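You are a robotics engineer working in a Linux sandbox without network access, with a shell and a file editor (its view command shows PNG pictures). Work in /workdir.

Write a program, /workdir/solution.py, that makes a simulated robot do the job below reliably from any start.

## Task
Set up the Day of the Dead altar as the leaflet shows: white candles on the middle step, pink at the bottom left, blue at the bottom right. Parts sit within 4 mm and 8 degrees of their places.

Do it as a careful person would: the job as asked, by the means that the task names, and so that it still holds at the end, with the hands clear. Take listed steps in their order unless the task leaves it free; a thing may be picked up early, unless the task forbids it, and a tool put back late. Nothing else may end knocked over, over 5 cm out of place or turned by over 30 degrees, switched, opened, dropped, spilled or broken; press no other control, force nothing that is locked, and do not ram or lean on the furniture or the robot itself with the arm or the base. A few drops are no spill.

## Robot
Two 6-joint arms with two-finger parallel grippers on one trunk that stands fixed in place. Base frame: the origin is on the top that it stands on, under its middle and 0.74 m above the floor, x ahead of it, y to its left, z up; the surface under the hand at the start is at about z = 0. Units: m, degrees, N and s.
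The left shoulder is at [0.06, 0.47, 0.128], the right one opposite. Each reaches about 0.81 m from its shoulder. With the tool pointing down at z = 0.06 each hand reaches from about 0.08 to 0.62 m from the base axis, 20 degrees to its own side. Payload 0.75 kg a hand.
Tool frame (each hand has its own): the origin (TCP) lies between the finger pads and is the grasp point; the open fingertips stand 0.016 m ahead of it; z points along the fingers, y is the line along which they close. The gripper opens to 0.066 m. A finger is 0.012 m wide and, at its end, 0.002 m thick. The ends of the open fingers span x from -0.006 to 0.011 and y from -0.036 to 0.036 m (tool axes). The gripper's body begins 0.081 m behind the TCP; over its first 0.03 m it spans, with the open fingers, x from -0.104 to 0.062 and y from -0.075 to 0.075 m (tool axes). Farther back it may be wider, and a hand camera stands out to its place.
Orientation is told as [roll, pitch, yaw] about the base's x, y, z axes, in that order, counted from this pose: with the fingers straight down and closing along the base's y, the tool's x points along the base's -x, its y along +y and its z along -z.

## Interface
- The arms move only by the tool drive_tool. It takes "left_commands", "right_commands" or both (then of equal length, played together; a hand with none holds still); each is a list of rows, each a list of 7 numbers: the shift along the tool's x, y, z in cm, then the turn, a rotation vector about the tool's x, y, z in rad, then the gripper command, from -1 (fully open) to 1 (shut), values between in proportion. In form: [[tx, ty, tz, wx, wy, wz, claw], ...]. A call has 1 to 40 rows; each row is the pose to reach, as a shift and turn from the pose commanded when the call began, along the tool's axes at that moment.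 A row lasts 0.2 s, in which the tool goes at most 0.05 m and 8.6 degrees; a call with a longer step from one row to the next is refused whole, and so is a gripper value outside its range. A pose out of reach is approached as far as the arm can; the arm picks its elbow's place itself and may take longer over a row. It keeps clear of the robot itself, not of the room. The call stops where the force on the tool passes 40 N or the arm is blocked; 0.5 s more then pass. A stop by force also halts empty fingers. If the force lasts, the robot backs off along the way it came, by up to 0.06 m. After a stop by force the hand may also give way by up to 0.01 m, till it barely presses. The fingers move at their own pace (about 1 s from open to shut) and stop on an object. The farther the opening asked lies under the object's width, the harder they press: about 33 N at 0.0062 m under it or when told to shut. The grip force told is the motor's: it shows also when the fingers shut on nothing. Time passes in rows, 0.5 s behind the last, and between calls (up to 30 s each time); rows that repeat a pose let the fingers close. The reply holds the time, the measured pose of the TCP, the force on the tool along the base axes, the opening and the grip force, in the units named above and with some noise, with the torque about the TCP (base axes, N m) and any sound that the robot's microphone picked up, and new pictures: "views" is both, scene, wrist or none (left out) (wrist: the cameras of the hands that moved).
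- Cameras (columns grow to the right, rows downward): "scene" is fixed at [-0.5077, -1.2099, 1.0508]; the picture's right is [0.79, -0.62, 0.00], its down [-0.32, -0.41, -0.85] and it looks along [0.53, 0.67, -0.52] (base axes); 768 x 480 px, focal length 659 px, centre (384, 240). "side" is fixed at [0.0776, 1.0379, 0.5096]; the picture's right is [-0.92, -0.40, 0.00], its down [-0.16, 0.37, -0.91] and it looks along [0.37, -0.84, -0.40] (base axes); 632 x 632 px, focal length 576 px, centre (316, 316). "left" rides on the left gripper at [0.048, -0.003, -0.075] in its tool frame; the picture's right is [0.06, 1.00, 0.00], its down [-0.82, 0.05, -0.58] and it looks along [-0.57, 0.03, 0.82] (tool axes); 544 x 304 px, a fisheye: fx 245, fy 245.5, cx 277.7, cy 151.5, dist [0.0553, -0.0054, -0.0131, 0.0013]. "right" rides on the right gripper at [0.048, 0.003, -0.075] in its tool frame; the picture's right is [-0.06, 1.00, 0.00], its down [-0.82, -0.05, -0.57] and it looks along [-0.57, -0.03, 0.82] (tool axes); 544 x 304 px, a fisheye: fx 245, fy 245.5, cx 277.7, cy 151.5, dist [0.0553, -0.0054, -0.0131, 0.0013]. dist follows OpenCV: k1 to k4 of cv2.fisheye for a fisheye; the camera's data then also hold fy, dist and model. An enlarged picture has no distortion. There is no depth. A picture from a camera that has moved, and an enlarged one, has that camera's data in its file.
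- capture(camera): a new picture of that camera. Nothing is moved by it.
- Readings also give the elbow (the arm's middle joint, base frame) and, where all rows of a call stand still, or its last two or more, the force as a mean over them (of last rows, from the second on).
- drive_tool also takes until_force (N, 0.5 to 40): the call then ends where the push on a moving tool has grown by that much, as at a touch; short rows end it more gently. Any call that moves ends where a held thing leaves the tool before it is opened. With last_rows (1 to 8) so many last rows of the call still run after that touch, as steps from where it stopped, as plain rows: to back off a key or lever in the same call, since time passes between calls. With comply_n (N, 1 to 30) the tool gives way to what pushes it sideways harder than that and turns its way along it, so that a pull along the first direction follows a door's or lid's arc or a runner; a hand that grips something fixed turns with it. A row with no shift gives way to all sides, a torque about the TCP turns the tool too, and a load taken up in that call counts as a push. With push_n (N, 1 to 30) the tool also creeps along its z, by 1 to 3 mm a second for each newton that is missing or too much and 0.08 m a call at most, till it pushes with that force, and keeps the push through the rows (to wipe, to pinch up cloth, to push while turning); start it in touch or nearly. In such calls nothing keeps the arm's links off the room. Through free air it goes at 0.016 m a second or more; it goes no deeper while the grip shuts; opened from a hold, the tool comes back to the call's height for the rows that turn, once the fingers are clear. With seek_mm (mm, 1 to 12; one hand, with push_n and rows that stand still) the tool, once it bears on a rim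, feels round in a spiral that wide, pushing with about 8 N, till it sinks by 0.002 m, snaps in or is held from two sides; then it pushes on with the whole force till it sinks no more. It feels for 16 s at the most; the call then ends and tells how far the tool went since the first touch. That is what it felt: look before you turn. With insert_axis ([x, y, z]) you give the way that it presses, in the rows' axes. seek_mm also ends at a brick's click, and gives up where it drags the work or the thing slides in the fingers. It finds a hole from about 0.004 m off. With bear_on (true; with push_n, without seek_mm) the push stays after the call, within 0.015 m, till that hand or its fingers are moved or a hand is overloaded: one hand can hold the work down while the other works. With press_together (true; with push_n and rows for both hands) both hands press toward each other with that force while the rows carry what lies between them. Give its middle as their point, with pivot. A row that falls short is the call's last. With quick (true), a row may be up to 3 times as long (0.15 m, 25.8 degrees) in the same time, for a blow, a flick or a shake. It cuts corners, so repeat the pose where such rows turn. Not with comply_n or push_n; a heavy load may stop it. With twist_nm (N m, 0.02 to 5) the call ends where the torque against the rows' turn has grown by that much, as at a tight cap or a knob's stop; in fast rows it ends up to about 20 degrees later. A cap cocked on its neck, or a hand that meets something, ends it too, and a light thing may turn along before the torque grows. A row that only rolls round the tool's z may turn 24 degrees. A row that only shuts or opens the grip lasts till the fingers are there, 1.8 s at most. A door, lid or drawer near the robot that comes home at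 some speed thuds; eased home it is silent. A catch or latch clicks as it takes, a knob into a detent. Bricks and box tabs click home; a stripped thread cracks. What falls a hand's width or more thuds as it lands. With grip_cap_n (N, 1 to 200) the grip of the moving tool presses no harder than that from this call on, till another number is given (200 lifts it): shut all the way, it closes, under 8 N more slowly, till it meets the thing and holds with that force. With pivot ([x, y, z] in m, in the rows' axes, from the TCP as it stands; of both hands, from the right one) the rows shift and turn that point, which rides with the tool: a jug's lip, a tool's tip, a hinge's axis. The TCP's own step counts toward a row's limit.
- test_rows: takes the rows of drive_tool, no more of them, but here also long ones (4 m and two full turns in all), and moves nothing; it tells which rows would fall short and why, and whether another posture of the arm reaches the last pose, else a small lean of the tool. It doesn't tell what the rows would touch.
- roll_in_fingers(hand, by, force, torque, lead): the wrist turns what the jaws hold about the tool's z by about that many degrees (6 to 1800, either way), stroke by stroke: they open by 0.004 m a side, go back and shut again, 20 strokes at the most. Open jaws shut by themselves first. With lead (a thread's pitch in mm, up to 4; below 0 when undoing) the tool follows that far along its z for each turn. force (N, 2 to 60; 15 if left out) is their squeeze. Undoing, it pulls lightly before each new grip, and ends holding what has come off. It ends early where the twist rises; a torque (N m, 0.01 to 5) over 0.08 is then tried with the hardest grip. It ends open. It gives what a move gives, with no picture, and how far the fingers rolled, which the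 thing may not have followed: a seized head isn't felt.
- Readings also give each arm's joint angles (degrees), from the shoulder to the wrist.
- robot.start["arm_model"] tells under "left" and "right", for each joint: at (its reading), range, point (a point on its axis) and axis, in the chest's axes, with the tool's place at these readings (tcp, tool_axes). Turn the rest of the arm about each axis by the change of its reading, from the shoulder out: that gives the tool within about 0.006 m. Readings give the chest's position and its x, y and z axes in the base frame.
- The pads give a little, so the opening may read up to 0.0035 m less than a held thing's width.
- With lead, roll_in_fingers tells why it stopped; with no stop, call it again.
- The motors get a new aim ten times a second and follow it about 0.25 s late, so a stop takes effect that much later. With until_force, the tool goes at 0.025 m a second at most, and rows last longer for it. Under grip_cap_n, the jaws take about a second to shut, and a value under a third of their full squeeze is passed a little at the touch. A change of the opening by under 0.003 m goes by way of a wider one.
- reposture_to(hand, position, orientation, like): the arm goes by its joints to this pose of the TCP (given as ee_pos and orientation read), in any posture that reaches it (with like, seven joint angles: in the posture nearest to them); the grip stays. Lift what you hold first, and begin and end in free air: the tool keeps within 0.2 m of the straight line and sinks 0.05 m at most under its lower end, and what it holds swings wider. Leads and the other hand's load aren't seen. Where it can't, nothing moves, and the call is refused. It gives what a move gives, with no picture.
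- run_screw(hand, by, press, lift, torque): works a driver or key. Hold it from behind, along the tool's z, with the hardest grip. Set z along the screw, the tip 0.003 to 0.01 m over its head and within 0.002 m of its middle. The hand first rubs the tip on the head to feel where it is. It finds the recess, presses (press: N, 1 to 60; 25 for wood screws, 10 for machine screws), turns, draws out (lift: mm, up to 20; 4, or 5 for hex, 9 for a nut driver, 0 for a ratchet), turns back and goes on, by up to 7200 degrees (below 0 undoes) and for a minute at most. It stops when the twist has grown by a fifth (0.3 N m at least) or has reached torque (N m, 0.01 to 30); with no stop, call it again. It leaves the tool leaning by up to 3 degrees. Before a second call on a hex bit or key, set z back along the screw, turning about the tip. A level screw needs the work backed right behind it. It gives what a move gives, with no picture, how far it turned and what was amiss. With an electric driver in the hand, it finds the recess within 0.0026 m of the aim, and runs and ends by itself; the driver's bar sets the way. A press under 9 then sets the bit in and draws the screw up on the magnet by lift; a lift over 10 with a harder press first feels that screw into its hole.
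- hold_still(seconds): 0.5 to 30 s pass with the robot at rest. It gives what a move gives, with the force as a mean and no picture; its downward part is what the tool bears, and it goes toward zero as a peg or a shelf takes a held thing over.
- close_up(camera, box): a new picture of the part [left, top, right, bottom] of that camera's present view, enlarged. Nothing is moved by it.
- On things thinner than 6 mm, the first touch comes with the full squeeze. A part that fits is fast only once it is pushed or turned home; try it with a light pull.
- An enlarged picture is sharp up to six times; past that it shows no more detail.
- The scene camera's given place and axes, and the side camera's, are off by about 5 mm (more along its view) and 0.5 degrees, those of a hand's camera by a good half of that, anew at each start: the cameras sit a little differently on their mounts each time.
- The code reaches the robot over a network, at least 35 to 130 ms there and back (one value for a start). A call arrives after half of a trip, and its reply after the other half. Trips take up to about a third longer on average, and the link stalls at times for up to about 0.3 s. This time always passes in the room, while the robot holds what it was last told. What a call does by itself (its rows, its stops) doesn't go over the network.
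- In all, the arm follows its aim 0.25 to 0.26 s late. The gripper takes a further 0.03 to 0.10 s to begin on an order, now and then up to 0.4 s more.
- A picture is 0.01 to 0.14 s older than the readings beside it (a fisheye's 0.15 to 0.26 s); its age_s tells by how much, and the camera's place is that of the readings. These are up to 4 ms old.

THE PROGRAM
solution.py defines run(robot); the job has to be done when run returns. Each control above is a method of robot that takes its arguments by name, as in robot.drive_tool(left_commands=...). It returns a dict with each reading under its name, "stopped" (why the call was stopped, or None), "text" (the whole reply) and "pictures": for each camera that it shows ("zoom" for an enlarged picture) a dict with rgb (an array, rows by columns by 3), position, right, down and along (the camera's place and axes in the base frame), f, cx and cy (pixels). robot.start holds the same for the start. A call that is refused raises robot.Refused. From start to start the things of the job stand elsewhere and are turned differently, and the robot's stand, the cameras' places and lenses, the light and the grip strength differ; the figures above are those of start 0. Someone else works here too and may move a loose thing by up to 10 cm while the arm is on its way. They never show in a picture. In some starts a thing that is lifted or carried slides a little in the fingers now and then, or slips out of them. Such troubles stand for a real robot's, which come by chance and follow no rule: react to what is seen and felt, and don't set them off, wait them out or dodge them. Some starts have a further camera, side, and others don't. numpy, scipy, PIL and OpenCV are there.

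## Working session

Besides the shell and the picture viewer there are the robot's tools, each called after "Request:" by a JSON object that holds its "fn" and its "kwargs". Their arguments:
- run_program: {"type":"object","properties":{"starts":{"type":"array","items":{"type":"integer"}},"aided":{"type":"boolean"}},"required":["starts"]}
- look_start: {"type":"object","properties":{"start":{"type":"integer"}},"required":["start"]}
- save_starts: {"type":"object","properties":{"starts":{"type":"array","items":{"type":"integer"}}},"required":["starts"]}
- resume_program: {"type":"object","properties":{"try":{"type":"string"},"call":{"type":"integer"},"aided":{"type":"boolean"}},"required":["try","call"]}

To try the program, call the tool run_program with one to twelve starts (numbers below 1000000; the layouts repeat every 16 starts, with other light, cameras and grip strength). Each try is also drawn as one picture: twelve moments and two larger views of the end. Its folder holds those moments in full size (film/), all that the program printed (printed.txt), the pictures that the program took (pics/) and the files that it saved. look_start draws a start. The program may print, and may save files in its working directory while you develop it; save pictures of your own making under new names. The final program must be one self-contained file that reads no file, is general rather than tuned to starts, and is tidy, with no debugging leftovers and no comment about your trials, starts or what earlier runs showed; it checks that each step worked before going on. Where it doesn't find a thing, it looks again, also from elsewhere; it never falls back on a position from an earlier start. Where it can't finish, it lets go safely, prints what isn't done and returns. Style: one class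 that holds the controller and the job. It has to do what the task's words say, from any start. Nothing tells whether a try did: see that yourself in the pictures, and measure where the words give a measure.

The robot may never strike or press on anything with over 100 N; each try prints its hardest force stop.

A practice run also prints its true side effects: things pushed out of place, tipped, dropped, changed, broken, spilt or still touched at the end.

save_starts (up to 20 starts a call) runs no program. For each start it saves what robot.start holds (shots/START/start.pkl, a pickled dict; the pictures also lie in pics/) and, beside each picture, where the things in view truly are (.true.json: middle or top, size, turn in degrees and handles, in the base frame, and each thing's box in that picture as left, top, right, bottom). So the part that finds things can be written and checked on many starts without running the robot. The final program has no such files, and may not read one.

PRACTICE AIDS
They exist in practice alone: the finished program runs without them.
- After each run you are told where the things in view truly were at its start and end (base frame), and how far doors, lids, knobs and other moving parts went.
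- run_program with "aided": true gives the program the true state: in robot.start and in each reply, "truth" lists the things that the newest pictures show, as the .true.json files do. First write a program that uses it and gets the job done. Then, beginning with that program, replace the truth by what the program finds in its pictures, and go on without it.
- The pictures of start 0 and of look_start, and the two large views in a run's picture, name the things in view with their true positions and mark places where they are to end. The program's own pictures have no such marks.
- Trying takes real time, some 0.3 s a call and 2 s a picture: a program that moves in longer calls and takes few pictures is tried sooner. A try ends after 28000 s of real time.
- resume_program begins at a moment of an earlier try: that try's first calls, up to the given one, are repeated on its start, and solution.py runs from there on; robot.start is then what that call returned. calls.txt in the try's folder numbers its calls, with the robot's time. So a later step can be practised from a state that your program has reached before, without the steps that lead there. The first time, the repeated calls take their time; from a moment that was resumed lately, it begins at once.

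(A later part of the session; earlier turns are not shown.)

```bash
cd /workdir/dev; wc -l src/*; cat src/p3_motion.py
```

```text
  312 src/p1_geometry.py
  300 src/p2_vision.py
  272 src/p3_motion.py
  201 src/p4_seeing.py
  128 src/p5_planning.py
  172 src/p6_handling.py
  235 src/p7_job.py
 1620 total
# ------------------------------------------------------------------ the job

SAFE = 25  # clearance kept on the way from one place to another
ROOMY = 16  # clearance that is ample while taking hold or letting go
BACK = 45  # how far the hand backs off along its fingers
RISE = 50  # how far a part is lifted straight up
HOVER = 15  # how far over the rim of its seat a part is brought in
POOR = -60  # the worth of a way to take or leave a part that is just good enough
DETOUR = {"cross": -15, "candle": -25, "arch": -40}  # the worth of passing a part to the other hand
HOME = np.array([0, -45, 90, 0, 100, 0]) * DEG
TRAVEL = np.array([450, 450, 350, 130, 180, 90])  # roughly how far the hand goes for a radian of each joint
MIDDLE = np.array([330, 40])  # the middle of the working area
ARM_DOUBT = np.r_[np.array([4, 1.5, 1.5, 3.5, 2, 2]) * DEG,  # how far joint readings, base and camera mount may be off
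                  25, 25, 2, np.array([.4, .4, .1]) * DEG, 3, 3, 3, np.full(3, .35 * DEG)]
ARM_SCATTER = np.r_[.35, .35, .3, np.full(3, .06 * DEG)]


def effort(change):
    """The size of a change of joint angles."""
    return norm(change * TRAVEL, axis=-1)


class AltarSetter:
    """Finds the parts, plans the arms' moves and sets the altar up in the leaflet's order."""

    def __init__(self, robot):
        self.robot = robot
        self.troubles = RuntimeError, LookupError, ValueError, robot.Refused
        self.random = np.random.default_rng(0)
        self.cameras = {name: Record(lens=picture, pose=self.camera_pose(picture), white=np.full(3, 5.3))
                        for name, picture in robot.start["pictures"].items()}
        self.arms = [Record(name=name, side=side, shoulder=shift(60, 470 * side, 128), base=shift(60, 470 * side, 128),
                            offsets=np.zeros(6), opening=OPEN, play=16, held=None, shunned=[], sightings=[], errors=np.zeros(18))
                     for name, side in (("left", 1), ("right", -1))]
        self.read(robot.start)
        for arm in self.arms:
            arm.mount = arm.given_mount = inv(self.tool(arm)) @ self.cameras[arm.name].pose
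        self.table = Record(pose=shift(*MIDDLE), half=np.array([380, 580]))
        self.altar = None
        self.things = []
        self.floor = 230
        self.whim = 0
        self.spot = None
        self.tasks = []

    def log(self, *a): getattr(self.robot, "note", lambda *a: None)(self, *a)  #D
    # -------------------------------------------------------------- the robot's state

    @staticmethod
    def camera_pose(picture):
        axes = np.stack([picture["right"], picture["down"], picture["along"]], 1)
        return twist(np.r_[np.multiply(picture["position"], 1000), Rotation.from_matrix(axes).as_rotvec()])

    def read(self, reply):
        for arm in self.arms:
            rotation = Rotation.from_euler("xyz", reply[arm.name + "_orientation"], degrees=True)
            pose = twist(np.r_[np.multiply(reply[arm.name + "_ee_pos"], 1000), rotation.as_rotvec()]) @ DOWN
            arm.reading = inverse(inv(arm.shoulder) @ pose)
            arm.width = reply[arm.name + "_width"] * 1000
            if arm.held:
                arm.held.pose = self.tool(arm) @ arm.grip

    def other(self, arm):
        return self.arms[arm is self.arms[0]]

    @staticmethod
    def joints(arm):
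        return arm.reading + arm.offsets

    def tool(self, arm):
        return arm.base @ forward(self.joints(arm))

    @staticmethod
    def reach(arm, tools):
        """Joint angles for tool poses, and whether the arm can take them."""
        joints = inverse(inv(arm.base) @ tools)
        return joints, ((joints > JOINT_LOW) & (joints < JOINT_HIGH)).all(-1)

    @staticmethod
    def links(arm, joints, width):
        poses = [arm.base @ pose for pose in frames(joints)]
        return ([thing("link", pose, form) for pose, form in zip(poses, LINKS)]
                + [thing("finger", poses[2] @ shift(y=side * width / 2), form) for side, form in FINGERS.items()])

    def stand(self):
        return [thing("mast", np.eye(4), MAST)] + [thing("pedestal", arm.base, PEDESTAL) for arm in self.arms]

    # -------------------------------------------------------------- moving

    def obstacles(self, arm=None, ignored=(), ghosts=()):
        """The skins of the things, and for an arm also of the other arm, ready for distance queries."""
        body = self.stand() + list(ghosts)
        if arm:
            other, ignored = self.other(arm), (arm.held, *ignored)
            body += self.links(other, self.joints(other), other.width)
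        skins = [apply(item.pose, item.shape.skin) for item in self.others(*ignored)]
        return cKDTree(np.vstack(skins + [apply(item.pose, item.shape.skin[::4]) for item in body]), balanced_tree=False)

    def clearance(self, arm, joints, obstacles, hand, limit=SAFE + 5, close=False):
        """The least distance from the arm, with the spheres of its hand, to anything else, up to a limit.

        In close work, gaps at the fingertips count threefold. Otherwise the height over the table
        counts a third, since loose things may have been moved there.
        """
        groups = [np.vstack(rows) for rows in LINK_BEADS[:2]] + [hand]
        upper, fore, tool = [apply(arm.base @ pose, group[:, :3]) for pose, group in zip(frames(joints), groups)]
        centres, radii = np.concatenate([upper, fore, tool], 1), np.vstack(groups)[:, 3]
        gaps = (centres[..., 2] - radii - self.floor + 1) / (1 if close else 3)
        gaps[:, :len(groups[0])] = limit
        for chosen in (radii < 5, (radii >= 5) & (radii < 20), radii >= 20):
            nearest = obstacles.query(centres[:, chosen], distance_upper_bound=radii[chosen].max() + limit)[0]
            gaps[:, chosen] = np.minimum(gaps[:, chosen], nearest - radii[chosen])
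        gaps[:, radii < 5] *= 3 if close else 1
        own = norm(tool[:, ::2, None] - upper[:, None], axis=-1).min(2) - hand[::2, 3] - radii[0]
        barred = norm(apply(forward(joints - arm.offsets), hand[:, :3]) - KEEP_OUT[:3], axis=-1) - hand[:, 3] - KEEP_OUT[3]
        return np.hstack([gaps, own, 4 * barred[:, hand[:, 3] > 1]]).min(1, initial=limit)

    @staticmethod
    def load(part, grip):
        """A few well spread points of a part, as small spheres in the tool's frame."""
        points = np.vstack([part.shape.corners, part.shape.skin[::5]])
        chosen, gaps = [], np.full(len(points), np.inf)
        for _ in range(50):
            chosen.append(points[gaps.argmax()])
            gaps = np.minimum(gaps, norm(points - chosen[-1], axis=1))
        return np.insert(apply(grip, np.array(chosen)), 3, 1, 1)

    def hand(self, arm):
        """Spheres that fill a hand and what it holds."""
        if arm.held:
            return np.vstack([hand_beads(arm.width), self.load(arm.held, arm.grip)])
        return hand_beads(arm.opening)

    def route(self, arm, goal, room):
        """Joint angles by way of which the arm gets to the goal, found by growing a tree of ways from either end."""
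        ends = np.array([arm.aim + arm.offsets, goal])
        margins, trees = self.clearance(arm, ends, *room), [[[end]] for end in ends]

        def line(start, end, step):
            return np.linspace(start, end, int(effort(end - start) / step) + 2)

        def stride(start, end):
            path = line(start, end, 12)
            wanted = np.minimum((margins - 2 + effort(path[:, None] - ends) * safe / 200).min(1), safe)
            for first in range(1, len(path), 15):
                free = self.clearance(arm, path[first:first + 15], *room) > wanted[first:first + 15]
                if not free.all():
                    return path[(first + free.argmin() - 1) * 4 // 5]
            return end

        def grow(tree, target):
            way = tree[effort(np.array([way[-1] for way in tree]) - target).argmin()]
            tree.append(way + [stride(way[-1], target)])
            return tree[-1]

        for count in range(800):
            safe, side = SAFE / (1 + count / 250), count % 2
            step = self.random.normal(size=6) * np.repeat([3, .5 * DEG], 3) * (count % 25)
            near = arm.base @ forward(trees[side][self.random.integers(len(trees[side]))][-1] if count > 20 else ends[side])
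            target = self.reach(arm, shift(z=14 * (count % 11)) @ near @ twist(step))[0]
            if count % 7 == 6:
                target = self.random.normal((ends[side] + HOME) / 2, 35 * DEG)
            way = grow(trees[side], np.clip(target, JOINT_LOW, JOINT_HIGH))
            back = grow(trees[1 - side], way[-1])
            if back[-1] is way[-1]:
                way = (way + back[::-1])[::1 - 2 * side]
                rest, stops = [node for pair in zip(way, way[1:]) for node in line(*pair, 70)[1:]], [ends[0]]
                while rest:
                    last = next((index for index in range(len(rest))[::-1] if stride(stops[-1], rest[index]) is rest[index]), 0)
                    stops, rest = stops + [rest[last]], rest[last + 1:]
                if count > 30: self.log("   route", arm.name, count, len(stops), margins)  #D
                return stops
        raise LookupError("no free way for the %s arm" % arm.name)

    def anchor(self, arm):
        """Commands the pose that the hand has, so that the commanded pose is known again."""
        arm.aim, arm.lead = arm.reading, np.zeros(6)
        arm.command = arm.reading - sag(arm.reading)
        pose = arm.shoulder @ forward(arm.command) @ DOWN
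        angles = Rotation.from_matrix(pose[:3, :3]).as_euler("xyz", degrees=True)
        self.read(self.robot.reposture_to(hand=arm.name, position=(pose[:3, 3] / 1000).tolist(),
                                          orientation=angles.tolist()))

    def drive(self, arm, commands, **options):
        """Sends joint commands as rows, and makes sure that the arm followed and still has its load."""
        for first in range(0, len(commands), 40):
            chunk = np.array(commands[first:first + 40])
            steps = untwist(inv(forward(arm.command)) @ forward(chunk))
            rows = np.c_[steps[:, :3] / 10, steps[:, 3:], np.full(len(steps), 1 - 2 * arm.opening / OPEN)]
            reply = self.robot.drive_tool(**{arm.name + "_commands": rows.tolist()}, **options)
            arm.command = chunk[-1]
            self.read(reply)
            trouble = reply["stopped"]
            if arm.held and arm.width < max(arm.held_width - 9, .5):
                trouble = "the %s slipped out" % arm.held.kind
                self.things, arm.held = self.others(arm.held), None
            if "out of reach" in reply["text"] or np.abs(arm.reading - arm.command).max() > 5 * DEG:
                trouble = trouble or "it did not follow"
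            if trouble:
                self.anchor(arm)
                self.spot = self.tool(arm)[:3, 3]
                raise RuntimeError("the %s arm stopped: %s" % (arm.name, trouble))

    def follow(self, arm, path, rest=2):
        """Takes the arm through joint angles, commanding ahead of them by its sag and friction."""
        commands = []
        for aim in path - arm.offsets:
            arm.lead = np.clip(arm.lead + 8 * (aim - arm.aim), -FRICTION, FRICTION)
            arm.aim = aim
            commands.append(aim - sag(aim) + arm.lead)
        self.drive(arm, commands + commands[-1:] * rest)

    def travel(self, arm, goal):
        """Goes to joint angles by a free way, slowing down at each bend and where it is narrow."""
        room = self.obstacles(arm), self.hand(arm)
        path, stops = [], self.route(arm, goal, room)
        for start, end in zip(stops, stops[1:]):
            line = np.linspace(start, end, 31)
            steps = untwist(inv(forward(line[:-1])) @ forward(line[1:]))
            angles = np.maximum(norm(steps[:, 3:], axis=1), np.abs(line[1] - start).max())
            rows = np.maximum(norm(steps[:, :3], axis=1) / 40, angles / (6.8 * DEG)) + 1e-3
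            times = np.r_[0, np.cumsum(rows / np.clip(self.clearance(arm, line[1:], *room) / (SAFE + 5), .25, 1))]
            shares = np.interp(eased(int(times[-1]) + 4), times / times[-1], np.linspace(0, 1, len(line)))
            path.append(start + np.outer(shares, end - start))
        self.follow(arm, np.vstack(path))

    def go_home(self):
        """Takes the empty hands up and out of the way."""
        for arm in sorted(self.arms, key=lambda arm: -self.tool(arm)[2, 3]):
            if not arm.held and effort(self.joints(arm) - HOME) > 30:
                self.travel(arm, HOME)

    def glide(self, arm, *goals, pace=10):
        """Takes the tool straight from pose to pose, by about pace millimetres a row."""
        poses = [arm.base @ forward(arm.aim + arm.offsets)]
        for goal in goals:
            step = untwist(inv(poses[-1]) @ goal)
            rows = int(max(norm(step[:3]) / pace, norm(step[3:]) / (3 * DEG))) + 3
            poses += list(poses[-1] @ twist(np.outer(eased(rows), step)))
        self.follow(arm, np.clip(self.reach(arm, np.array(poses[1:]))[0], JOINT_LOW, JOINT_HIGH))

    def nudge(self, arm, steps):
        """Adds steps to the joint commands, and takes the pose that comes of it as the aim."""
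        self.drive(arm, arm.command + steps)
        arm.aim = arm.reading
        arm.lead = np.clip(arm.command - arm.reading + sag(arm.reading), -FRICTION, FRICTION)

    def land(self, arm, points, places, tolerance):
        """Brings points of the tool, which hover over their places, down through them.

        The other joints are nudged till the shoulder alone can do it; their friction then keeps the tool on its line.
        """
        for left in range(8, -1, -1):
            spots = apply(arm.base @ forward(self.joints(arm) + np.vstack([np.diag(FRICTION), np.zeros(6)])), points)
            swing, offsets = spots[1] - spots[-1], places - spots
            misses = offsets - swing * offsets[..., 2:] / swing[:, 2:]
            worst = norm(misses[-1], axis=1).max()
            self.log("   land", misses[-1][:, :2].ravel(), offsets[-1][:, 2])  #D
            if worst < tolerance or not left:
                break
            rates = (misses[-1] - misses[:-1]).reshape(6, -1).T
            step = FRICTION * np.linalg.lstsq(rates, misses[-1].ravel(), rcond=.03)[0] * min(.7, 1 / worst)
            self.nudge(arm, [step, step])
        angle = FRICTION[1] * (offsets[-1, :, 2].mean() - 7) / swing[:, 2].mean()
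        slack = FRICTION - (arm.command - arm.reading + sag(arm.reading))
        self.nudge(arm, np.outer(slack[1] + angle * np.r_[eased(5), 1, 1], np.eye(6)[1]))

    def set_jaws(self, arm, opening, **options):
        """Opens or shuts the fingers while the arm stays where it is, without pushing."""
        arm.opening, arm.aim, arm.lead = opening, arm.reading, np.zeros(6)
        self.drive(arm, [arm.aim - sag(arm.aim)] * 7, **options)
```

```bash
cd /workdir/dev; cat src/p5_planning.py
```

```text
    def vantage(self, arm, points, distances, slope, eyes=(), ghosts=(), subject=None):
        """Joint angles from which a hand's camera has a free view of points, near a slope and across earlier eyes' views."""
        centre = points.mean(0)
        azimuth, slant, distance, roll = combos(around(16), np.arange(0, 73, 12) * DEG, distances, around(8))
        sights = shift(*centre) @ turn("z", azimuth) @ turn("y", slant) @ turn("z", roll) @ DOWN @ shift(z=-distance)
        joints, able = self.reach(arm, sights @ turn("y", GAZE) @ shift(*-arm.mount[:3, 3]))
        cost = (700 * abs(slant - slope * DEG) + distance + .3 * effort(joints - self.joints(arm))
                + 60 * abs(joints[:, 3]) + self.random.normal(0, 50 * self.whim, len(able)))[able]
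        joints, sights, other = joints[able], sights[able], self.other(arm)
        screens = self.others(subject) + self.stand() + list(ghosts[-5:] or self.links(other, self.joints(other), other.width))
        for point in points:
            offsets = sights[:, :3, 3] - point
            cost += 1500 / len(points) * (cast(screens, point, unit(offsets))[0] < norm(offsets, axis=1))
        if len(eyes):
            alike = np.max((sights[:, :3, 2] @ unit(centre - eyes).T) ** 2, 1)
            cost += 500 * (alike + alike ** 20)
        room = self.obstacles(arm, ghosts=ghosts), hand_beads(OPEN)
        for batch in np.array_split(joints[cost.argsort()], len(cost) // 100 + 1):
            free = batch[self.clearance(arm, batch, *room, limit=2 * SAFE) > (SAFE if self.floor else 1.7 * SAFE)]
            if len(free):
                return free[0]
        raise LookupError("no view for the %s arm" % arm.name)

    def look(self, arm, window=WIDE, rough=False):
        view = self.picture(arm.name, window)
        self.register(view, rough)
        return view

    def look_from(self, arm, joints, window=WIDE, rough=False):
        arm.opening = OPEN
        self.travel(arm, joints)
        return self.look(arm, window, rough)

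    # -------------------------------------------------------------- planning

    @staticmethod
    @cache
    def grasps(kind, play):
        """The ways in which a hand can hold a part, in groups of one width: tool poses in the part's frame."""
        groups, skin = [], cKDTree(SHAPES[kind].skin)
        for point, yaw, slants, width, bite, handicap in GRASPS[family(kind)]:
            slant, tilt, flip = combos(slants, range(-170, 181, 10), (0, 180) if point[1] else [0])
            tools = (shift(*point) @ turn("z", yaw * DEG) @ turn("x", slant * DEG) @ turn("y", tilt * DEG)
                     @ turn("z", flip * DEG) @ DOWN @ shift(-PADS[0], 0, bite - 16))
            opening = min(width + play, OPEN)
            hand = hand_beads(opening)
            tools = tools[(skin.query(apply(tools, hand[:, :3]))[0] - hand[:, 3]).min(1) > 1]
            groups.append(Record(tools=symmetries(kind)[:, None] @ tools, cost=handicap + (16 - play) / 2, width=width,
                                 opening=opening))
        return groups

    @staticmethod
    def stages(part, tools, rise=0):
        """Tool poses, three on the way of an empty hand away from a part there, and three on that of a hand with it."""
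        back, raised = tools @ shift(z=-BACK), shift(z=rise) @ tools
        if part.kind == "tamal":
            back = shift(z=BACK) @ tools
        return np.stack([tools, (tools + back) / 2, back, shift(z=35) @ back,
                         (tools + raised) / 2, raised, raised + (back - tools) * .45])

    def ease(self, arm, stages, obstacles, opening):
        """How well an arm can go through the stages of taking hold or letting go; -inf where it cannot."""
        joints = self.reach(arm, stages)[0].reshape(len(stages), -1, 6)
        spare = np.minimum(joints - JOINT_LOW, JOINT_HIGH - joints).min((0, 2)) / DEG
        room = np.where((spare > 2) & (np.ptp(joints, axis=0).max(1) < 1), ROOMY, 0.)
        for stage in joints:
            room[room > 2] = np.minimum(room[room > 2], self.clearance(
                arm, stage[room > 2], obstacles, hand_beads(opening), ROOMY, close=True))
        tilt = np.arccos(-stages[0, ..., 2, 2].clip(-1, 1)).ravel()
        cost = (80 / np.maximum(room, 1) + 40 / np.clip(spare, 1, 30)
                + joints[0, :, 3] ** 2 + joints[0, :, 5] ** 2 / 4 + 2 * tilt ** 2)
        for tool in arm.shunned:
            change = (stages[0] - tool).reshape(-1, 4, 4)
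            cost += 8 * np.exp(-3 * (change[:, :3, :3] ** 2).sum((1, 2))) * (norm(change[:, :3, 3], axis=1) < 110)
        return np.where(room > 2, -cost, -np.inf).reshape(stages.shape[1:-2])

    def settings(self, arm, part, task, tools, opening):
        """For grasps of a part: the tool poses at which it is let go at its goal, and how well the arm manages them."""
        drop = np.maximum(task.depth + 14 - apply(tools, PADS)[..., 2], 0) * (task.depth > 40)
        poses = shift(z=drop) @ task.goal @ tools
        stages = self.stages(part, poses, task.depth - drop + HOVER)
        return poses, self.ease(arm, stages, self.obstacles(ignored=[part]), opening)

    def transfer(self, part, task, detour=-np.inf):
        """The best arm, grasp and tool pose for taking a part to a goal. A change of grip on the way is worth detour."""
        obstacles, best = self.obstacles(ignored=[part]), Record(score=-np.inf, direct=False)
        for group in self.grasps(part.kind, 16) + self.grasps(part.kind, 8):
            for arm in self.arms if best.score < -20 - group.cost else ():
                take = self.ease(arm, self.stages(part, part.pose @ group.tools, RISE), obstacles, group.opening)
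                usable = np.isfinite(take.max(0))
                if usable.any():
                    take, tools = take[:, usable], group.tools[:, usable]
                    places, leave = self.settings(arm, part, task, tools, group.opening)
                    scores = (take.max(0) + np.maximum(leave.max(0), detour) - group.cost
                              + self.random.normal(0, self.whim, usable.sum()))
                    if scores.max() > best.score:
                        index = scores.argmax()
                        best = Record(score=scores.max(), part=part, arm=arm, group=group,
                                      grip=inv(tools[take[:, index].argmax(), index]),
                                      place=places[leave[:, index].argmax(), index], direct=leave[:, index].max() > detour)
        return best

    def meeting(self, giver, task):
        """Where a hand offers what it holds to the other one, and how that one takes it."""
        part, taker, options = giver.held, self.other(giver), []
        own = hand_beads(giver.width + 14)
        holder = apply(inv(giver.grip) @ shift(z=[0, -BACK]), own[:, :3]).reshape(-1, 3)
        for group in self.grasps(part.kind, 16):
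            worth = np.maximum(self.settings(taker, part, task, group.tools, group.opening)[1].max(0), POOR) - group.cost
            hand = hand_beads(group.opening)
            for tool, value in zip(group.tools.reshape(-1, 4, 4), np.tile(worth, len(group.tools))):
                gap = (cdist(apply(tool, hand[:, :3]), holder) - hand[:, 3:] - np.tile(own[:, 3], 2)).min()
                if gap > 2.5:
                    options.append((value - 40 / min(gap, 12), tool, group))
        obstacles = self.obstacles(ignored=[part])
        spots = self.random.uniform((120, -160, 180), (330, 160, 380), (3000, 3))
        poses = twist(np.c_[spots, Rotation.random(len(spots), self.random).as_rotvec()]) @ shift(*-part.shape.centre)
        poses = poses[obstacles.query(spots)[0] > part.shape.radius + SAFE]
        for _, tool, group in sorted(options, key=lambda option: -option[0])[:30]:
            scores = (self.ease(giver, self.stages(part, poses @ inv(giver.grip)), obstacles, OPEN) - poses[:, 2, 3] / 100
                      + self.ease(taker, self.stages(part, poses @ tool), obstacles, OPEN))
            for pose in poses[np.argsort(-scores)[:min(5, np.isfinite(scores).sum())]]:
                offer = self.reach(giver, pose @ inv(giver.grip))[0]
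                ahead = self.obstacles(ignored=self.things, ghosts=self.links(giver, offer, 0)[:3])
                if self.clearance(taker, self.reach(taker, self.stages(part, pose @ tool))[0], ahead, hand_beads(0)).min() > 12:
                    return offer, Record(part=part, arm=taker, group=group, grip=inv(tool))
        raise RuntimeError("no way to pass the %s to the other hand" % part.kind)
```

```bash
cd /workdir/dev; cat src/p6_handling.py
```

```text
    # -------------------------------------------------------------- handling

    def post_watch(self, arm, part, task, tool, passing=()):
        """Takes the other hand out of an arm's way, to where its camera will see the part over its goal."""
        joints = self.reach(arm, np.array([*passing, *self.stages(part, tool, task.depth + HOVER)[[3, 0, 6]]]))[0]
        ghosts = [link for stage in [*np.linspace(joints[-4:][0], joints[-1], 5), *joints] for link in self.links(arm, stage, 40)]
        foot = part.shape.corners[part.shape.corners[:, 2] < 25]
        points = apply(shift(z=task.depth + np.array([10, 40])) @ task.goal, foot[::len(foot) // 4 + 1]).reshape(-1, 3)
        watcher = self.other(arm)
        watcher.opening = OPEN
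        distances = np.add((230, 290, 360, 450), 90 * (part.kind == "arch"))
        try:
            self.travel(watcher, self.vantage(watcher, points, distances, 50, [(tool @ arm.mount)[:3, 3]], ghosts, part))
        except LookupError:
            self.log("   no watch")  #D
            self.travel(watcher, HOME)

    def make_way(self, arm, tool):
        """Travels to a tool pose, if need be after sending the other arm home. Tells whether it was sent."""
        with suppress(LookupError):
            self.travel(arm, self.reach(arm, tool)[0])
            return False
        self.travel(self.other(arm), HOME)
        self.travel(arm, self.reach(arm, tool)[0])
        return True

    def measure(self, arm, views):
        """Finds how a part sits in the fingers. Tells whether it is seen there."""
        part = arm.held
        part.pose = self.tool(arm) @ arm.grip
        before = arm.grip  #D
        quality = locate(views, part, self.others(part), (1.2, .4, 1.2, 1, 2.2, 1), self.tool(arm) @ shift(*PADS))
        self.log("  measure", quality, untwist(shift(*-PADS) @ inv(self.tool(arm)) @ part.pose @ inv(before) @ shift(*PADS)) / [1, 1, 1, DEG, DEG, DEG], part.info, views, part)  #D
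        if quality > .45:
            arm.grip = inv(self.tool(arm)) @ part.pose
        return quality > .45

    def close_on(self, plan):
        """Goes in along the fingers and shuts them on a part."""
        arm, part, tool = plan.arm, plan.part, plan.part.pose @ inv(plan.grip)
        arm.play = plan.group.opening - plan.group.width
        self.glide(arm, *self.stages(part, tool)[[2, 0]])
        self.log("  at grasp", untwist(inv(tool) @ self.tool(arm)) / [1, 1, 1, DEG, DEG, DEG])  #D
        self.set_jaws(arm, 0, grip_cap_n=4 if part.kind == "tamal" else 25)
        self.log("  width", arm.width, plan.group.width)  #D
        if arm.width < .7 or abs(arm.width + 2 - plan.group.width) > 7:
            self.let_go(arm, part)
            raise RuntimeError("the fingers missed the %s" % part.kind)
        arm.held, arm.held_width = part, arm.width
        arm.grip = inv(self.tool(arm)) @ part.pose
        arm.grip[1, 3] -= apply(arm.grip @ inv(plan.grip), PADS)[1]

    def let_go(self, arm, part):
        """Opens the fingers a little and backs off along them."""
        arm.held = None
        self.set_jaws(arm, min(arm.width + 1 + arm.play, OPEN))
        self.glide(arm, *self.stages(part, self.tool(arm))[2:4])

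    def pick_up(self, plan):
        """Goes to a part, makes sure that it and its neighbours are still there, and lifts it."""
        arm, part = plan.arm, plan.part
        arm.opening = plan.group.opening
        self.make_way(arm, self.stages(part, part.pose @ inv(plan.grip))[3])
        expected, view = middle(part), self.look(arm)
        self.spot = expected
        self.log("  presence", *[(item.kind, round(float(presence([view], item, self.others(item))), 2)) for item in self.parts() if norm(middle(item) - expected) < 160])  #D
        gone = [item for item in self.parts() if norm(middle(item) - expected) < 160 and presence([view], item, self.others(item)) < .15]
        self.things = self.others(*gone)
        if gone or not self.recheck(part, [view]) or norm(middle(part) - expected) > 7:
            self.log("  gone", [(item.kind, middle(item)) for item in gone], [view])  #D
            raise RuntimeError("things have been moved")
        self.close_on(plan)
        self.glide(arm, *self.stages(part, self.tool(arm), RISE)[5:], pace=7)

    def hand_over(self, giver, task):
        """Passes a part to the other hand, which takes it as it suits the goal."""
        offer, plan = self.meeting(giver, task)
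        taker = plan.arm
        self.travel(taker, HOME)
        self.travel(giver, offer)
        taker.opening = plan.group.opening
        self.travel(taker, self.reach(taker, plan.part.pose @ inv(plan.grip) @ shift(z=-BACK))[0])
        if not self.measure(giver, [self.look(arm) for arm in self.arms]):
            raise RuntimeError("the %s is not seen in the fingers" % task.kind)
        self.close_on(plan)
        self.let_go(giver, plan.part)
        self.travel(giver, HOME)

    def best_setting(self, arm, task, like):
        """The tool pose, near another one, at which a hand best lets go of what it holds at a goal; None if it cannot."""
        poses, scores = self.settings(arm, arm.held, task, symmetries(arm.held.kind) @ inv(arm.grip), arm.width + arm.play)
        scores -= 5 * norm((poses - like)[:, :3, :3], axis=(1, 2))
        return poses[scores.argmax()] if np.isfinite(scores.max()) else None

    def put_down(self, arm, task, tool):
        """Brings a part over a goal, corrects by what both hands' cameras see, and lowers it till it sits."""
        part, watcher, base = arm.held, self.other(arm), task.base and self.occupant(task.base)
        feet = np.array([(0, y, 0) for y in ((-120, 120) if part.kind == "arch" else [0])])
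        aside = (base.pose - task.base.goal)[:2, 3] if base else (0, 0)
        rim = task.depth - (tool @ arm.grip - task.goal)[2, 3]
        self.make_way(arm, self.stages(part, tool, rim + HOVER)[6])
        if effort(self.joints(watcher) - HOME) < 30:
            self.post_watch(arm, part, task, tool)
        for attempt in range(4):
            if not self.measure(arm, [self.look(arm), self.look(watcher, NEAR)]) and task.kind:
                raise RuntimeError("the %s is not seen in the fingers" % task.kind)
            tool = self.best_setting(arm, task, tool)
            if tool is None:
                raise RuntimeError("the %s has turned in the fingers" % part.kind)
            seat = tool @ arm.grip
            rim = task.depth - (seat - task.goal)[2, 3]
            self.glide(arm, shift(*aside, rim + HOVER) @ tool, shift(*aside, rim + 6) @ tool, pace=7)
            self.land(arm, apply(arm.grip, feet), apply(shift(*aside, rim) @ seat, feet), 1 if base else .6)
            height = (part.pose - seat)[2, 3]
            self.log("  dipped", height - rim, (apply(part.pose, feet) - apply(seat, feet)).ravel())  #D
            if rim > 5 and height < rim - 2:
                self.glide(arm, shift(z=-3) @ tool, pace=4)
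                height = (part.pose - seat)[2, 3]
                self.log("  lowered", (apply(part.pose, feet) - apply(seat, feet)).ravel())  #D
            self.spot = seat[:3, 3]
            if height < max(2 + attempt, rim / 3):
                self.let_go(arm, part)
                if not self.recheck(part, [self.look(arm), self.look(watcher, NEAR)], task.goal):
                    raise RuntimeError("the %s did not stay" % part.kind)
                return
            self.glide(arm, *self.stages(part, tool, rim + HOVER)[5:], pace=7)
        raise RuntimeError("the %s does not go in" % part.kind)

    def move(self, plan, task):
        """Takes a part straight to a goal."""
        arm, part = plan.arm, plan.part
        self.log("move", part.kind, arm.name, plan.score, middle(part), "to", task.goal[:3, 3], "tilt", np.arccos(-plan.grip[2, 2].clip(-1, 1)) / DEG, "open", plan.group.opening)  #D
        self.post_watch(arm, part, task, plan.place, self.stages(part, part.pose @ inv(plan.grip), RISE)[[3, 0, 6]])
        self.pick_up(plan)
        self.put_down(arm, task, plan.place @ plan.grip @ inv(arm.grip))

    def deliver(self, arm, task):
        """Puts what a hand holds at a goal, if its grip allows that. Tells whether it did."""
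        tool = self.best_setting(arm, task, np.zeros((4, 4)))
        if tool is not None:
            self.log("deliver", arm.held.kind, arm.name, task.goal[:3, 3])  #D
            self.post_watch(arm, arm.held, task, tool, [self.tool(arm)])
            self.put_down(arm, task, tool)
        return tool is not None

    def parkings(self, part):
        """Goals for a part on free places of the table, those in front of the altar first."""
        places = np.insert(area((60, -420), (420, 460), 20).reshape(-1, 2), 2, 10, 1)
        room = np.minimum(self.obstacles(ignored=[part]).query(places)[0] - part.shape.radius, 60)
        worth = self.random.normal(6 * room - norm(places - self.altar.pose[:3, 3], axis=1), 40 * self.whim)
        covered = ground(self.others(part) + self.stand()[1:], places[:, :2]) > 0
        worth[(room < 10) | covered | ~self.on_table(places, 110)] = -np.inf
        for _ in range(8):
            place = places[worth.argmax()]
            for yaw in around(4)[:4 if family(part.kind) in SLENDER else 1] if np.isfinite(worth.max()) else ():
                yield Record(kind=None, goal=shift(*place[:2]) @ turn("z", yaw) @ rests(part.kind)[0], depth=3, base=None)
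            worth[norm(places - place, axis=1) < 110] = -np.inf

    def park(self, part, task):
        """Moves a part to a place on the table from which it can be taken to its goal."""
        options = []
        for stop in self.parkings(part):
            plan = self.transfer(part, stop)
            if plan.direct:
                onward = self.transfer(thing(part.kind, stop.goal), task, POOR).score
                options.append((plan.score + onward, plan, stop))
                if onward > -35:
                    break
        if not options:
            raise RuntimeError("no place to put the %s down" % part.kind)
        self.move(*max(options, key=lambda option: option[0])[1:])
```

```bash
cd /workdir/dev; cat src/p7_job.py; cat tail.py; cat build.sh
```

```text
    # -------------------------------------------------------------- the job

    def study_altar(self, arm):
        """Finds the altar, and from several views of it the true build of an arm. Returns the views."""
        views = []
        for slope in (0, 20, 45, 30, 45, 10, 30, 20, 45):
            eyes = [view.pose[:3, 3] for view in views]
            if arm.sightings:
                joints = self.vantage(arm, middle(self.altar)[None] + 20 * UP, (370, 420), slope, eyes)
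            else:
                joints = self.vantage(arm, np.array([[*MIDDLE, 0.]]), (410, 460, 520), slope / 2, eyes)
            self.travel(arm, joints)
            if not any(each.sightings for each in self.arms):
                self.altar, self.things = None, []
                view, altar = self.picture(arm.name, WIDE), thing("altar", shift(MIDDLE[0] - 137, MIDDLE[1]))
                altar.pose = search([view], altar, scatter(altar, 220, 10, range(-20, 21, 5)), 9)
                self.altar, self.things = altar, [altar]
            views.append(self.look(arm, NEAR if arm.sightings else WIDE, rough=True))
            if len(arm.sightings) > 4:
                break
        if len(arm.sightings) < 3:
            raise LookupError("the altar is not found")
        return views

    def scan(self, arm):
        """Views of an arm's half of the table."""
        views = []
        for x, y in ((120, 60), (100, 280), (300, 520), (330, 290), (560, 480), (620, 250), (620, 20)):
            views.append(self.look_from(arm, self.vantage(arm, np.array([[x, y * arm.side, 1.]]), (410, 460, 520, 600), 0)))
        self.travel(arm, HOME)
        return views

    def survey(self):
        """Raises the hands, finds the altar and the things on the table, and lists the leaflet's steps."""
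        for arm in self.arms:
            self.anchor(arm)
            self.glide(arm, shift(z=max(0, 340 - self.tool(arm)[2, 3])) @ self.tool(arm), pace=20)
        self.go_home()
        views = [view for arm in self.arms for view in self.study_altar(arm) + self.scan(arm)]
        self.recentre()
        self.take_stock(views)
        for kind, base, spot, depth in LEAFLET:
            base = None if base is None else self.tasks[base]
            goal = (base.goal if base else self.altar.pose) @ shift(*spot)
            self.tasks.append(Record(kind=kind, base=base, goal=goal, depth=depth, tries=0, settled=False))
        for self.whim in (2, 3):
            if self.missing():
                self.search_table()
        self.floor = self.whim = 0

    def take_stock(self, views):
        for view in views:
            self.aim_view(view)
            self.balance(view)
        self.find_table(views)
        for kind, count in STOCK.items():
            self.seek(kind, count, views)

    def parts(self):
        """The known parts that no hand holds."""
        return [item for item in self.others(*[arm.held for arm in self.arms]) if family(item.kind) in GRASPS]

    def recheck(self, item, views, pose=None):
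        """Refits a thing that should show in the views, and forgets it if it is not there. Tells whether it is."""
        item.pose = before = item.pose if pose is None else pose
        standing = item.pose[2, 2] > .99 and item.pose[2, 3] < 3
        spread = (1.5, 1.5, .3, .2, .2, 2) if standing else (1.5, 1.5, 1.5, 1.5, 1.5, 2)
        quality = locate(views, item, self.others(item), spread, shift(*middle(item)), far=item.kind != "white candle")
        self.log("  " + {"pick_up": "before grasp", "put_down": "placed"}.get(__import__("sys")._getframe(1).f_code.co_name, "recheck"), quality, middle(item) - apply(before, item.shape.centre), untwist(item.pose @ inv(before))[3:] / DEG, item.info, item.kind, views, item)  #D
        quality = credit(views, item, self.others(item), quality)
        self.log("   credit", quality, item.kind)  #D
        if quality < .3:
            self.things = self.others(item)
        return not quality < .3

    def occupant(self, task):
        """The part that is at a task's goal or nearly so."""
        return next((part for part in self.parts()
                     if part.kind == task.kind and norm(middle(part) - apply(task.goal, part.shape.centre)) < 40), None)

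    def done(self, task):
        """Whether a task's part sits in its place; the first tries are held to a finer measure than the job asks."""
        part = self.occupant(task)
        if part is None:
            return False
        offset = middle(part) - apply(task.goal, part.shape.centre)
        turned = (inv(task.goal) @ part.pose).diagonal()
        angle = np.arccos(min(turned[2], 1) if part.kind in ROUND and part.kind != "ring" else
                          min(np.abs(turned[2 * (part.kind == "ring"):]))) / DEG
        if task.tries in (1, 2) and not task.settled:
            task.settled = norm(offset) < 3.2 and offset[2] < 1.6 + task.depth / 20 and angle < 5
            return task.settled
        return norm(offset) < 4 and angle < 8

    def review(self, spot):
        """Looks at a place from several sides, and brings what is known of the things around it up to date."""
        views, free = [], sorted((arm for arm in self.arms if not arm.held), key=lambda arm: -arm.side * spot[1])
        self.go_home()
        for arm, slopes in zip(free[:1] + free[-1:], ((10, 45), (45,))):
            for slope in slopes:
                with suppress(LookupError):
                    eyes = [view.pose[:3, 3] for view in views]
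                    views.append(self.look_from(arm, self.vantage(arm, spot[None], (340, 400, 480), slope, eyes)))
            self.travel(arm, HOME)
        for item in self.supports()[1:] + self.parts():
            if norm(middle(item) - spot) < 250:
                self.recheck(item, self.best_views(views, item))
        self.restock(views, spot[:2] - 260, spot[:2] + 260)

    def missing(self):
        return {kind: count - len(self.named(kind)) for kind, count in STOCK.items() if len(self.named(kind)) < count}

    def restock(self, views, *region):
        for kind, count in self.missing().items():
            self.seek(kind, count, views, *region, anyhow=True)

    def search_table(self):
        """Looks over the whole table for the things that are missing."""
        self.log("SEARCH", self.missing())  #D
        self.go_home()
        self.restock([view for arm in self.arms if not arm.held for view in self.scan(arm)])

    def clear_back(self):
        """Brings forward the parts that would be hard to get at once the altar is set."""
        dressing = [thing(task.kind, task.goal) for task in self.tasks]
        for part in [item for item in self.parts() if family(item.kind) not in HOLES]:
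            last = max(index for index, task in enumerate(self.tasks) if task.kind == part.kind)
            now, later = (max(np.max(self.ease(arm, self.stages(part, part.pose @ group.tools, RISE), obstacles, group.opening) - group.cost)
                              for arm in self.arms for group in self.grasps(part.kind, 8))
                          for obstacles in [self.obstacles(ignored=[part], ghosts=ghosts) for ghosts in ([], dressing[:last])])
            if later < now - 1: self.log("back", part.kind, middle(part), now, later)  #D
            if later < now - 5:
                self.attempt(self.park, part, self.tasks[last])

    def advance(self, task):
        """Does what a task needs next."""
        arm = next((arm for arm in self.arms if arm.held), None)
        if arm:
            wanted = arm.held.kind == task.kind and task.tries % 4
            if wanted and self.deliver(arm, task):
                return
            if wanted and family(task.kind) in DETOUR:
                return self.hand_over(arm, task)
            return self.set_aside(arm)
        for above in self.tasks:
            if above.base is task and self.occupant(above):
                return self.park(self.occupant(above), above)
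        used = [self.occupant(other) for other in self.tasks if other is not task]
        parts = [self.occupant(task)] if self.occupant(task) else [part for part in self.others(*used) if part.kind == task.kind]
        if not parts:
            task.tries += 2
            return self.search_table()
        plans = [self.transfer(part, task, DETOUR.get(family(task.kind), -30 * task.tries)) for part in parts]
        plan = max(plans, key=lambda plan: plan.score)
        if np.isinf(plan.score):
            self.spot, task.tries = middle(parts[0]), task.tries + 2
            raise RuntimeError("the %s is out of reach" % task.kind)
        if plan.direct:
            self.move(plan, task)
        elif family(task.kind) in DETOUR:
            self.log("move", plan.part.kind, plan.arm.name, plan.score, middle(plan.part), "by the other hand")  #D
            self.travel(self.other(plan.arm), HOME)
            self.pick_up(plan)
            self.hand_over(plan.arm, task)
        else:
            self.park(plan.part, task)

    def set_aside(self, arm):
        """Puts what a hand holds down on the table."""
        if not any(self.deliver(arm, stop) for stop in self.parkings(arm.held)):
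            raise RuntimeError("no place to put the %s down" % arm.held.kind)

    def attempt(self, action, *arguments):
        """Does an action; if that goes wrong, looks at the place where it did, and for whatever got lost."""
        self.spot, known = None, len(self.things)
        try:
            action(*arguments)
        except self.troubles as trouble:
            print("Setback:", trouble)
            self.log("TROUBLE", repr(trouble), __import__("traceback").format_exc() if type(trouble) not in (RuntimeError, LookupError) else "")  #D
            for arm in self.arms:
                arm.shunned.append(self.tool(arm))
            with suppress(*self.troubles):
                self.go_home()
                if self.spot is not None:
                    self.review(np.append(self.spot[:2], 20))
        if len(self.things) < known:
            with suppress(*self.troubles):
                self.search_table()

    def lay_down(self, arm):
        """Frees a hand of what it holds: on a free place of the table, or else on whatever is under it."""
        for self.whim in range(3):
            if arm.held:
                self.attempt(self.set_aside, arm)
        if arm.held:
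            part = arm.held
            corners = apply(part.pose, part.shape.corners)
            gap = (corners[:, 2] - ground(self.others(part), corners[:, :2])).min()
            self.glide(arm, shift(z=-gap) @ self.tool(arm), pace=5)
            self.let_go(arm, part)

    def work(self):
        """Does the whole job, leaves the hands empty and clear, and tells what is not done."""
        try:
            self.survey()
            self.log("CHECKPOINT")  #D
            self.clear_back()
            self.carry_on()
        except self.troubles as trouble:
            print("Stopped:", trouble)
            self.log("CRASH", __import__("traceback").format_exc())  #D
        for arm in self.arms:
            with suppress(*self.troubles):
                self.lay_down(arm)
                self.go_home()
        undone = [task.kind for task in self.tasks if not self.done(task)] if self.tasks else ["all steps"]
        print("Not done: " + ", ".join(undone) if undone else "The altar is set up.")

    def next_task(self):
        return next((task for task in self.tasks
                     if not self.done(task) and task.tries < 9 and (not task.base or self.done(task.base))), None)

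    def carry_on(self):
        """Works through the leaflet's steps, and looks the whole altar over at the end."""
        while task := self.next_task():
            self.log("CHECKPOINT")  #D
            self.whim = min(task.tries, 3)
            task.tries += 1
            self.attempt(self.advance, task)
            if not self.next_task():
                self.log("CHECKPOINT", "final")  #D
                self.attempt(self.review, middle(self.altar) + 50 * UP)
        self.log("UNDONE", [task.kind for task in self.tasks if not self.done(task)])  #D


import pickle as _pickle, time as _time, traceback as _tb, os as _os
np.set_printoptions(precision=2, suppress=True, linewidth=220)


class _Pickler(_pickle.Pickler):
    def persistent_id(self, o):
        if isinstance(o, Record):
            for k, v in SHAPES.items():
                if v is o: return k


class _Unpickler(_pickle.Unpickler):
    def persistent_load(self, k): return SHAPES[k]


class _Proxy:
    def __init__(self, robot):
        self._r = robot; self.Refused = robot.Refused; self.start = robot.start; self.t = 0; self.notes = open('notes.txt', 'w'); self.snaps = open('snap.pkl', 'wb')
        self._f = open('log.pkl', 'wb'); self._put('start', {}, robot.start); self.n = 0; self.truth = robot.start.get('truth')

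    def _put(self, name, kw, reply):
        r = dict(reply)
        if r.get('pictures'):
            r['pictures'] = {k: dict(p, rgb=cv2.imencode('.jpg', np.ascontiguousarray(p['rgb']), [cv2.IMWRITE_JPEG_QUALITY, 97, cv2.IMWRITE_JPEG_SAMPLING_FACTOR, cv2.IMWRITE_JPEG_SAMPLING_FACTOR_444])[1]) for k, p in r['pictures'].items()}
        _pickle.dump((name, kw, r), self._f); self._f.flush()

    def note(self, A, *a):
        words = []; views = part = None
        for x in a:
            if isinstance(x, list) and x and hasattr(x[0], 'rgb'): views = x
            elif isinstance(x, Record): part = x
            else: words.append('%.2f' % x if isinstance(x, float) else str(x))
        print(self.n, '%.0f' % self.t, *words, file=self.notes, flush=True)
        slim = lambda V, keep: [Record(**{**vars(v), 'robot': None, 'depths': {}, **({} if keep else {'rgb': None})}) for v in V]
        if views:
            arms = [{k: v for k, v in vars(arm).items() if k != 'sightings'} for arm in A.arms]
            _Pickler(self.snaps).dump(dict(n=self.n, words=words, views=slim(views, 0), part=part, things=A.things, arms=arms, altar=A.altar, table=A.table)); self.snaps.flush()
        if a[0] == 'CHECKPOINT':
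            with open('state%d.pkl' % self.n, 'wb') as f:
                _Pickler(f).dump({**vars(A), 'robot': None, 'views': [], 'cameras': {k: Record(**{**vars(c), 'lens': dict(c.lens, rgb=c.lens['rgb'][..., :0])}) for k, c in A.cameras.items()}})

    def __getattr__(self, name):
        def call(**kw):
            try:
                r = getattr(self._r, name)(**kw)
            except self.Refused as e:
                self._put(name, kw, {'refused': str(e)}); self.n += 1
                raise
            self._put(name, kw, r); self.n += 1; self.t = r.get('time', self.t)
            head = r['text'].split('\n')[0]
            if name == 'drive_tool' and (not head.startswith('time') or 'sound' in r['text']): print(self.n, '  !!', r['text'].split('time:')[0][:300].strip(), [l for l in r['text'].split('\n') if 'sound' in l], file=self.notes)
            return r
        return call


def run(robot):
    t = _time.time(); cv2.setNumThreads(1); proxy = _Proxy(robot)
    try:
        if _RESUME:
            A = AltarSetter.__new__(AltarSetter); vars(A).update(_Unpickler(open(_RESUME, 'rb')).load()); A.robot = proxy
            A.carry_on()
        else:
            AltarSetter(proxy).work()
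    except Exception:
        print(_tb.format_exc()); print('CRASH', _tb.format_exc(), file=proxy.notes, flush=True)
    print('real %.0f cpu %.0f' % (_time.time() - t, _time.process_time()))
cd /workdir/dev; cat src/p*.py tail.py > ../solution.py; echo "_RESUME = '$1'" >> ../solution.py; python -m py_compile ../solution.py
```

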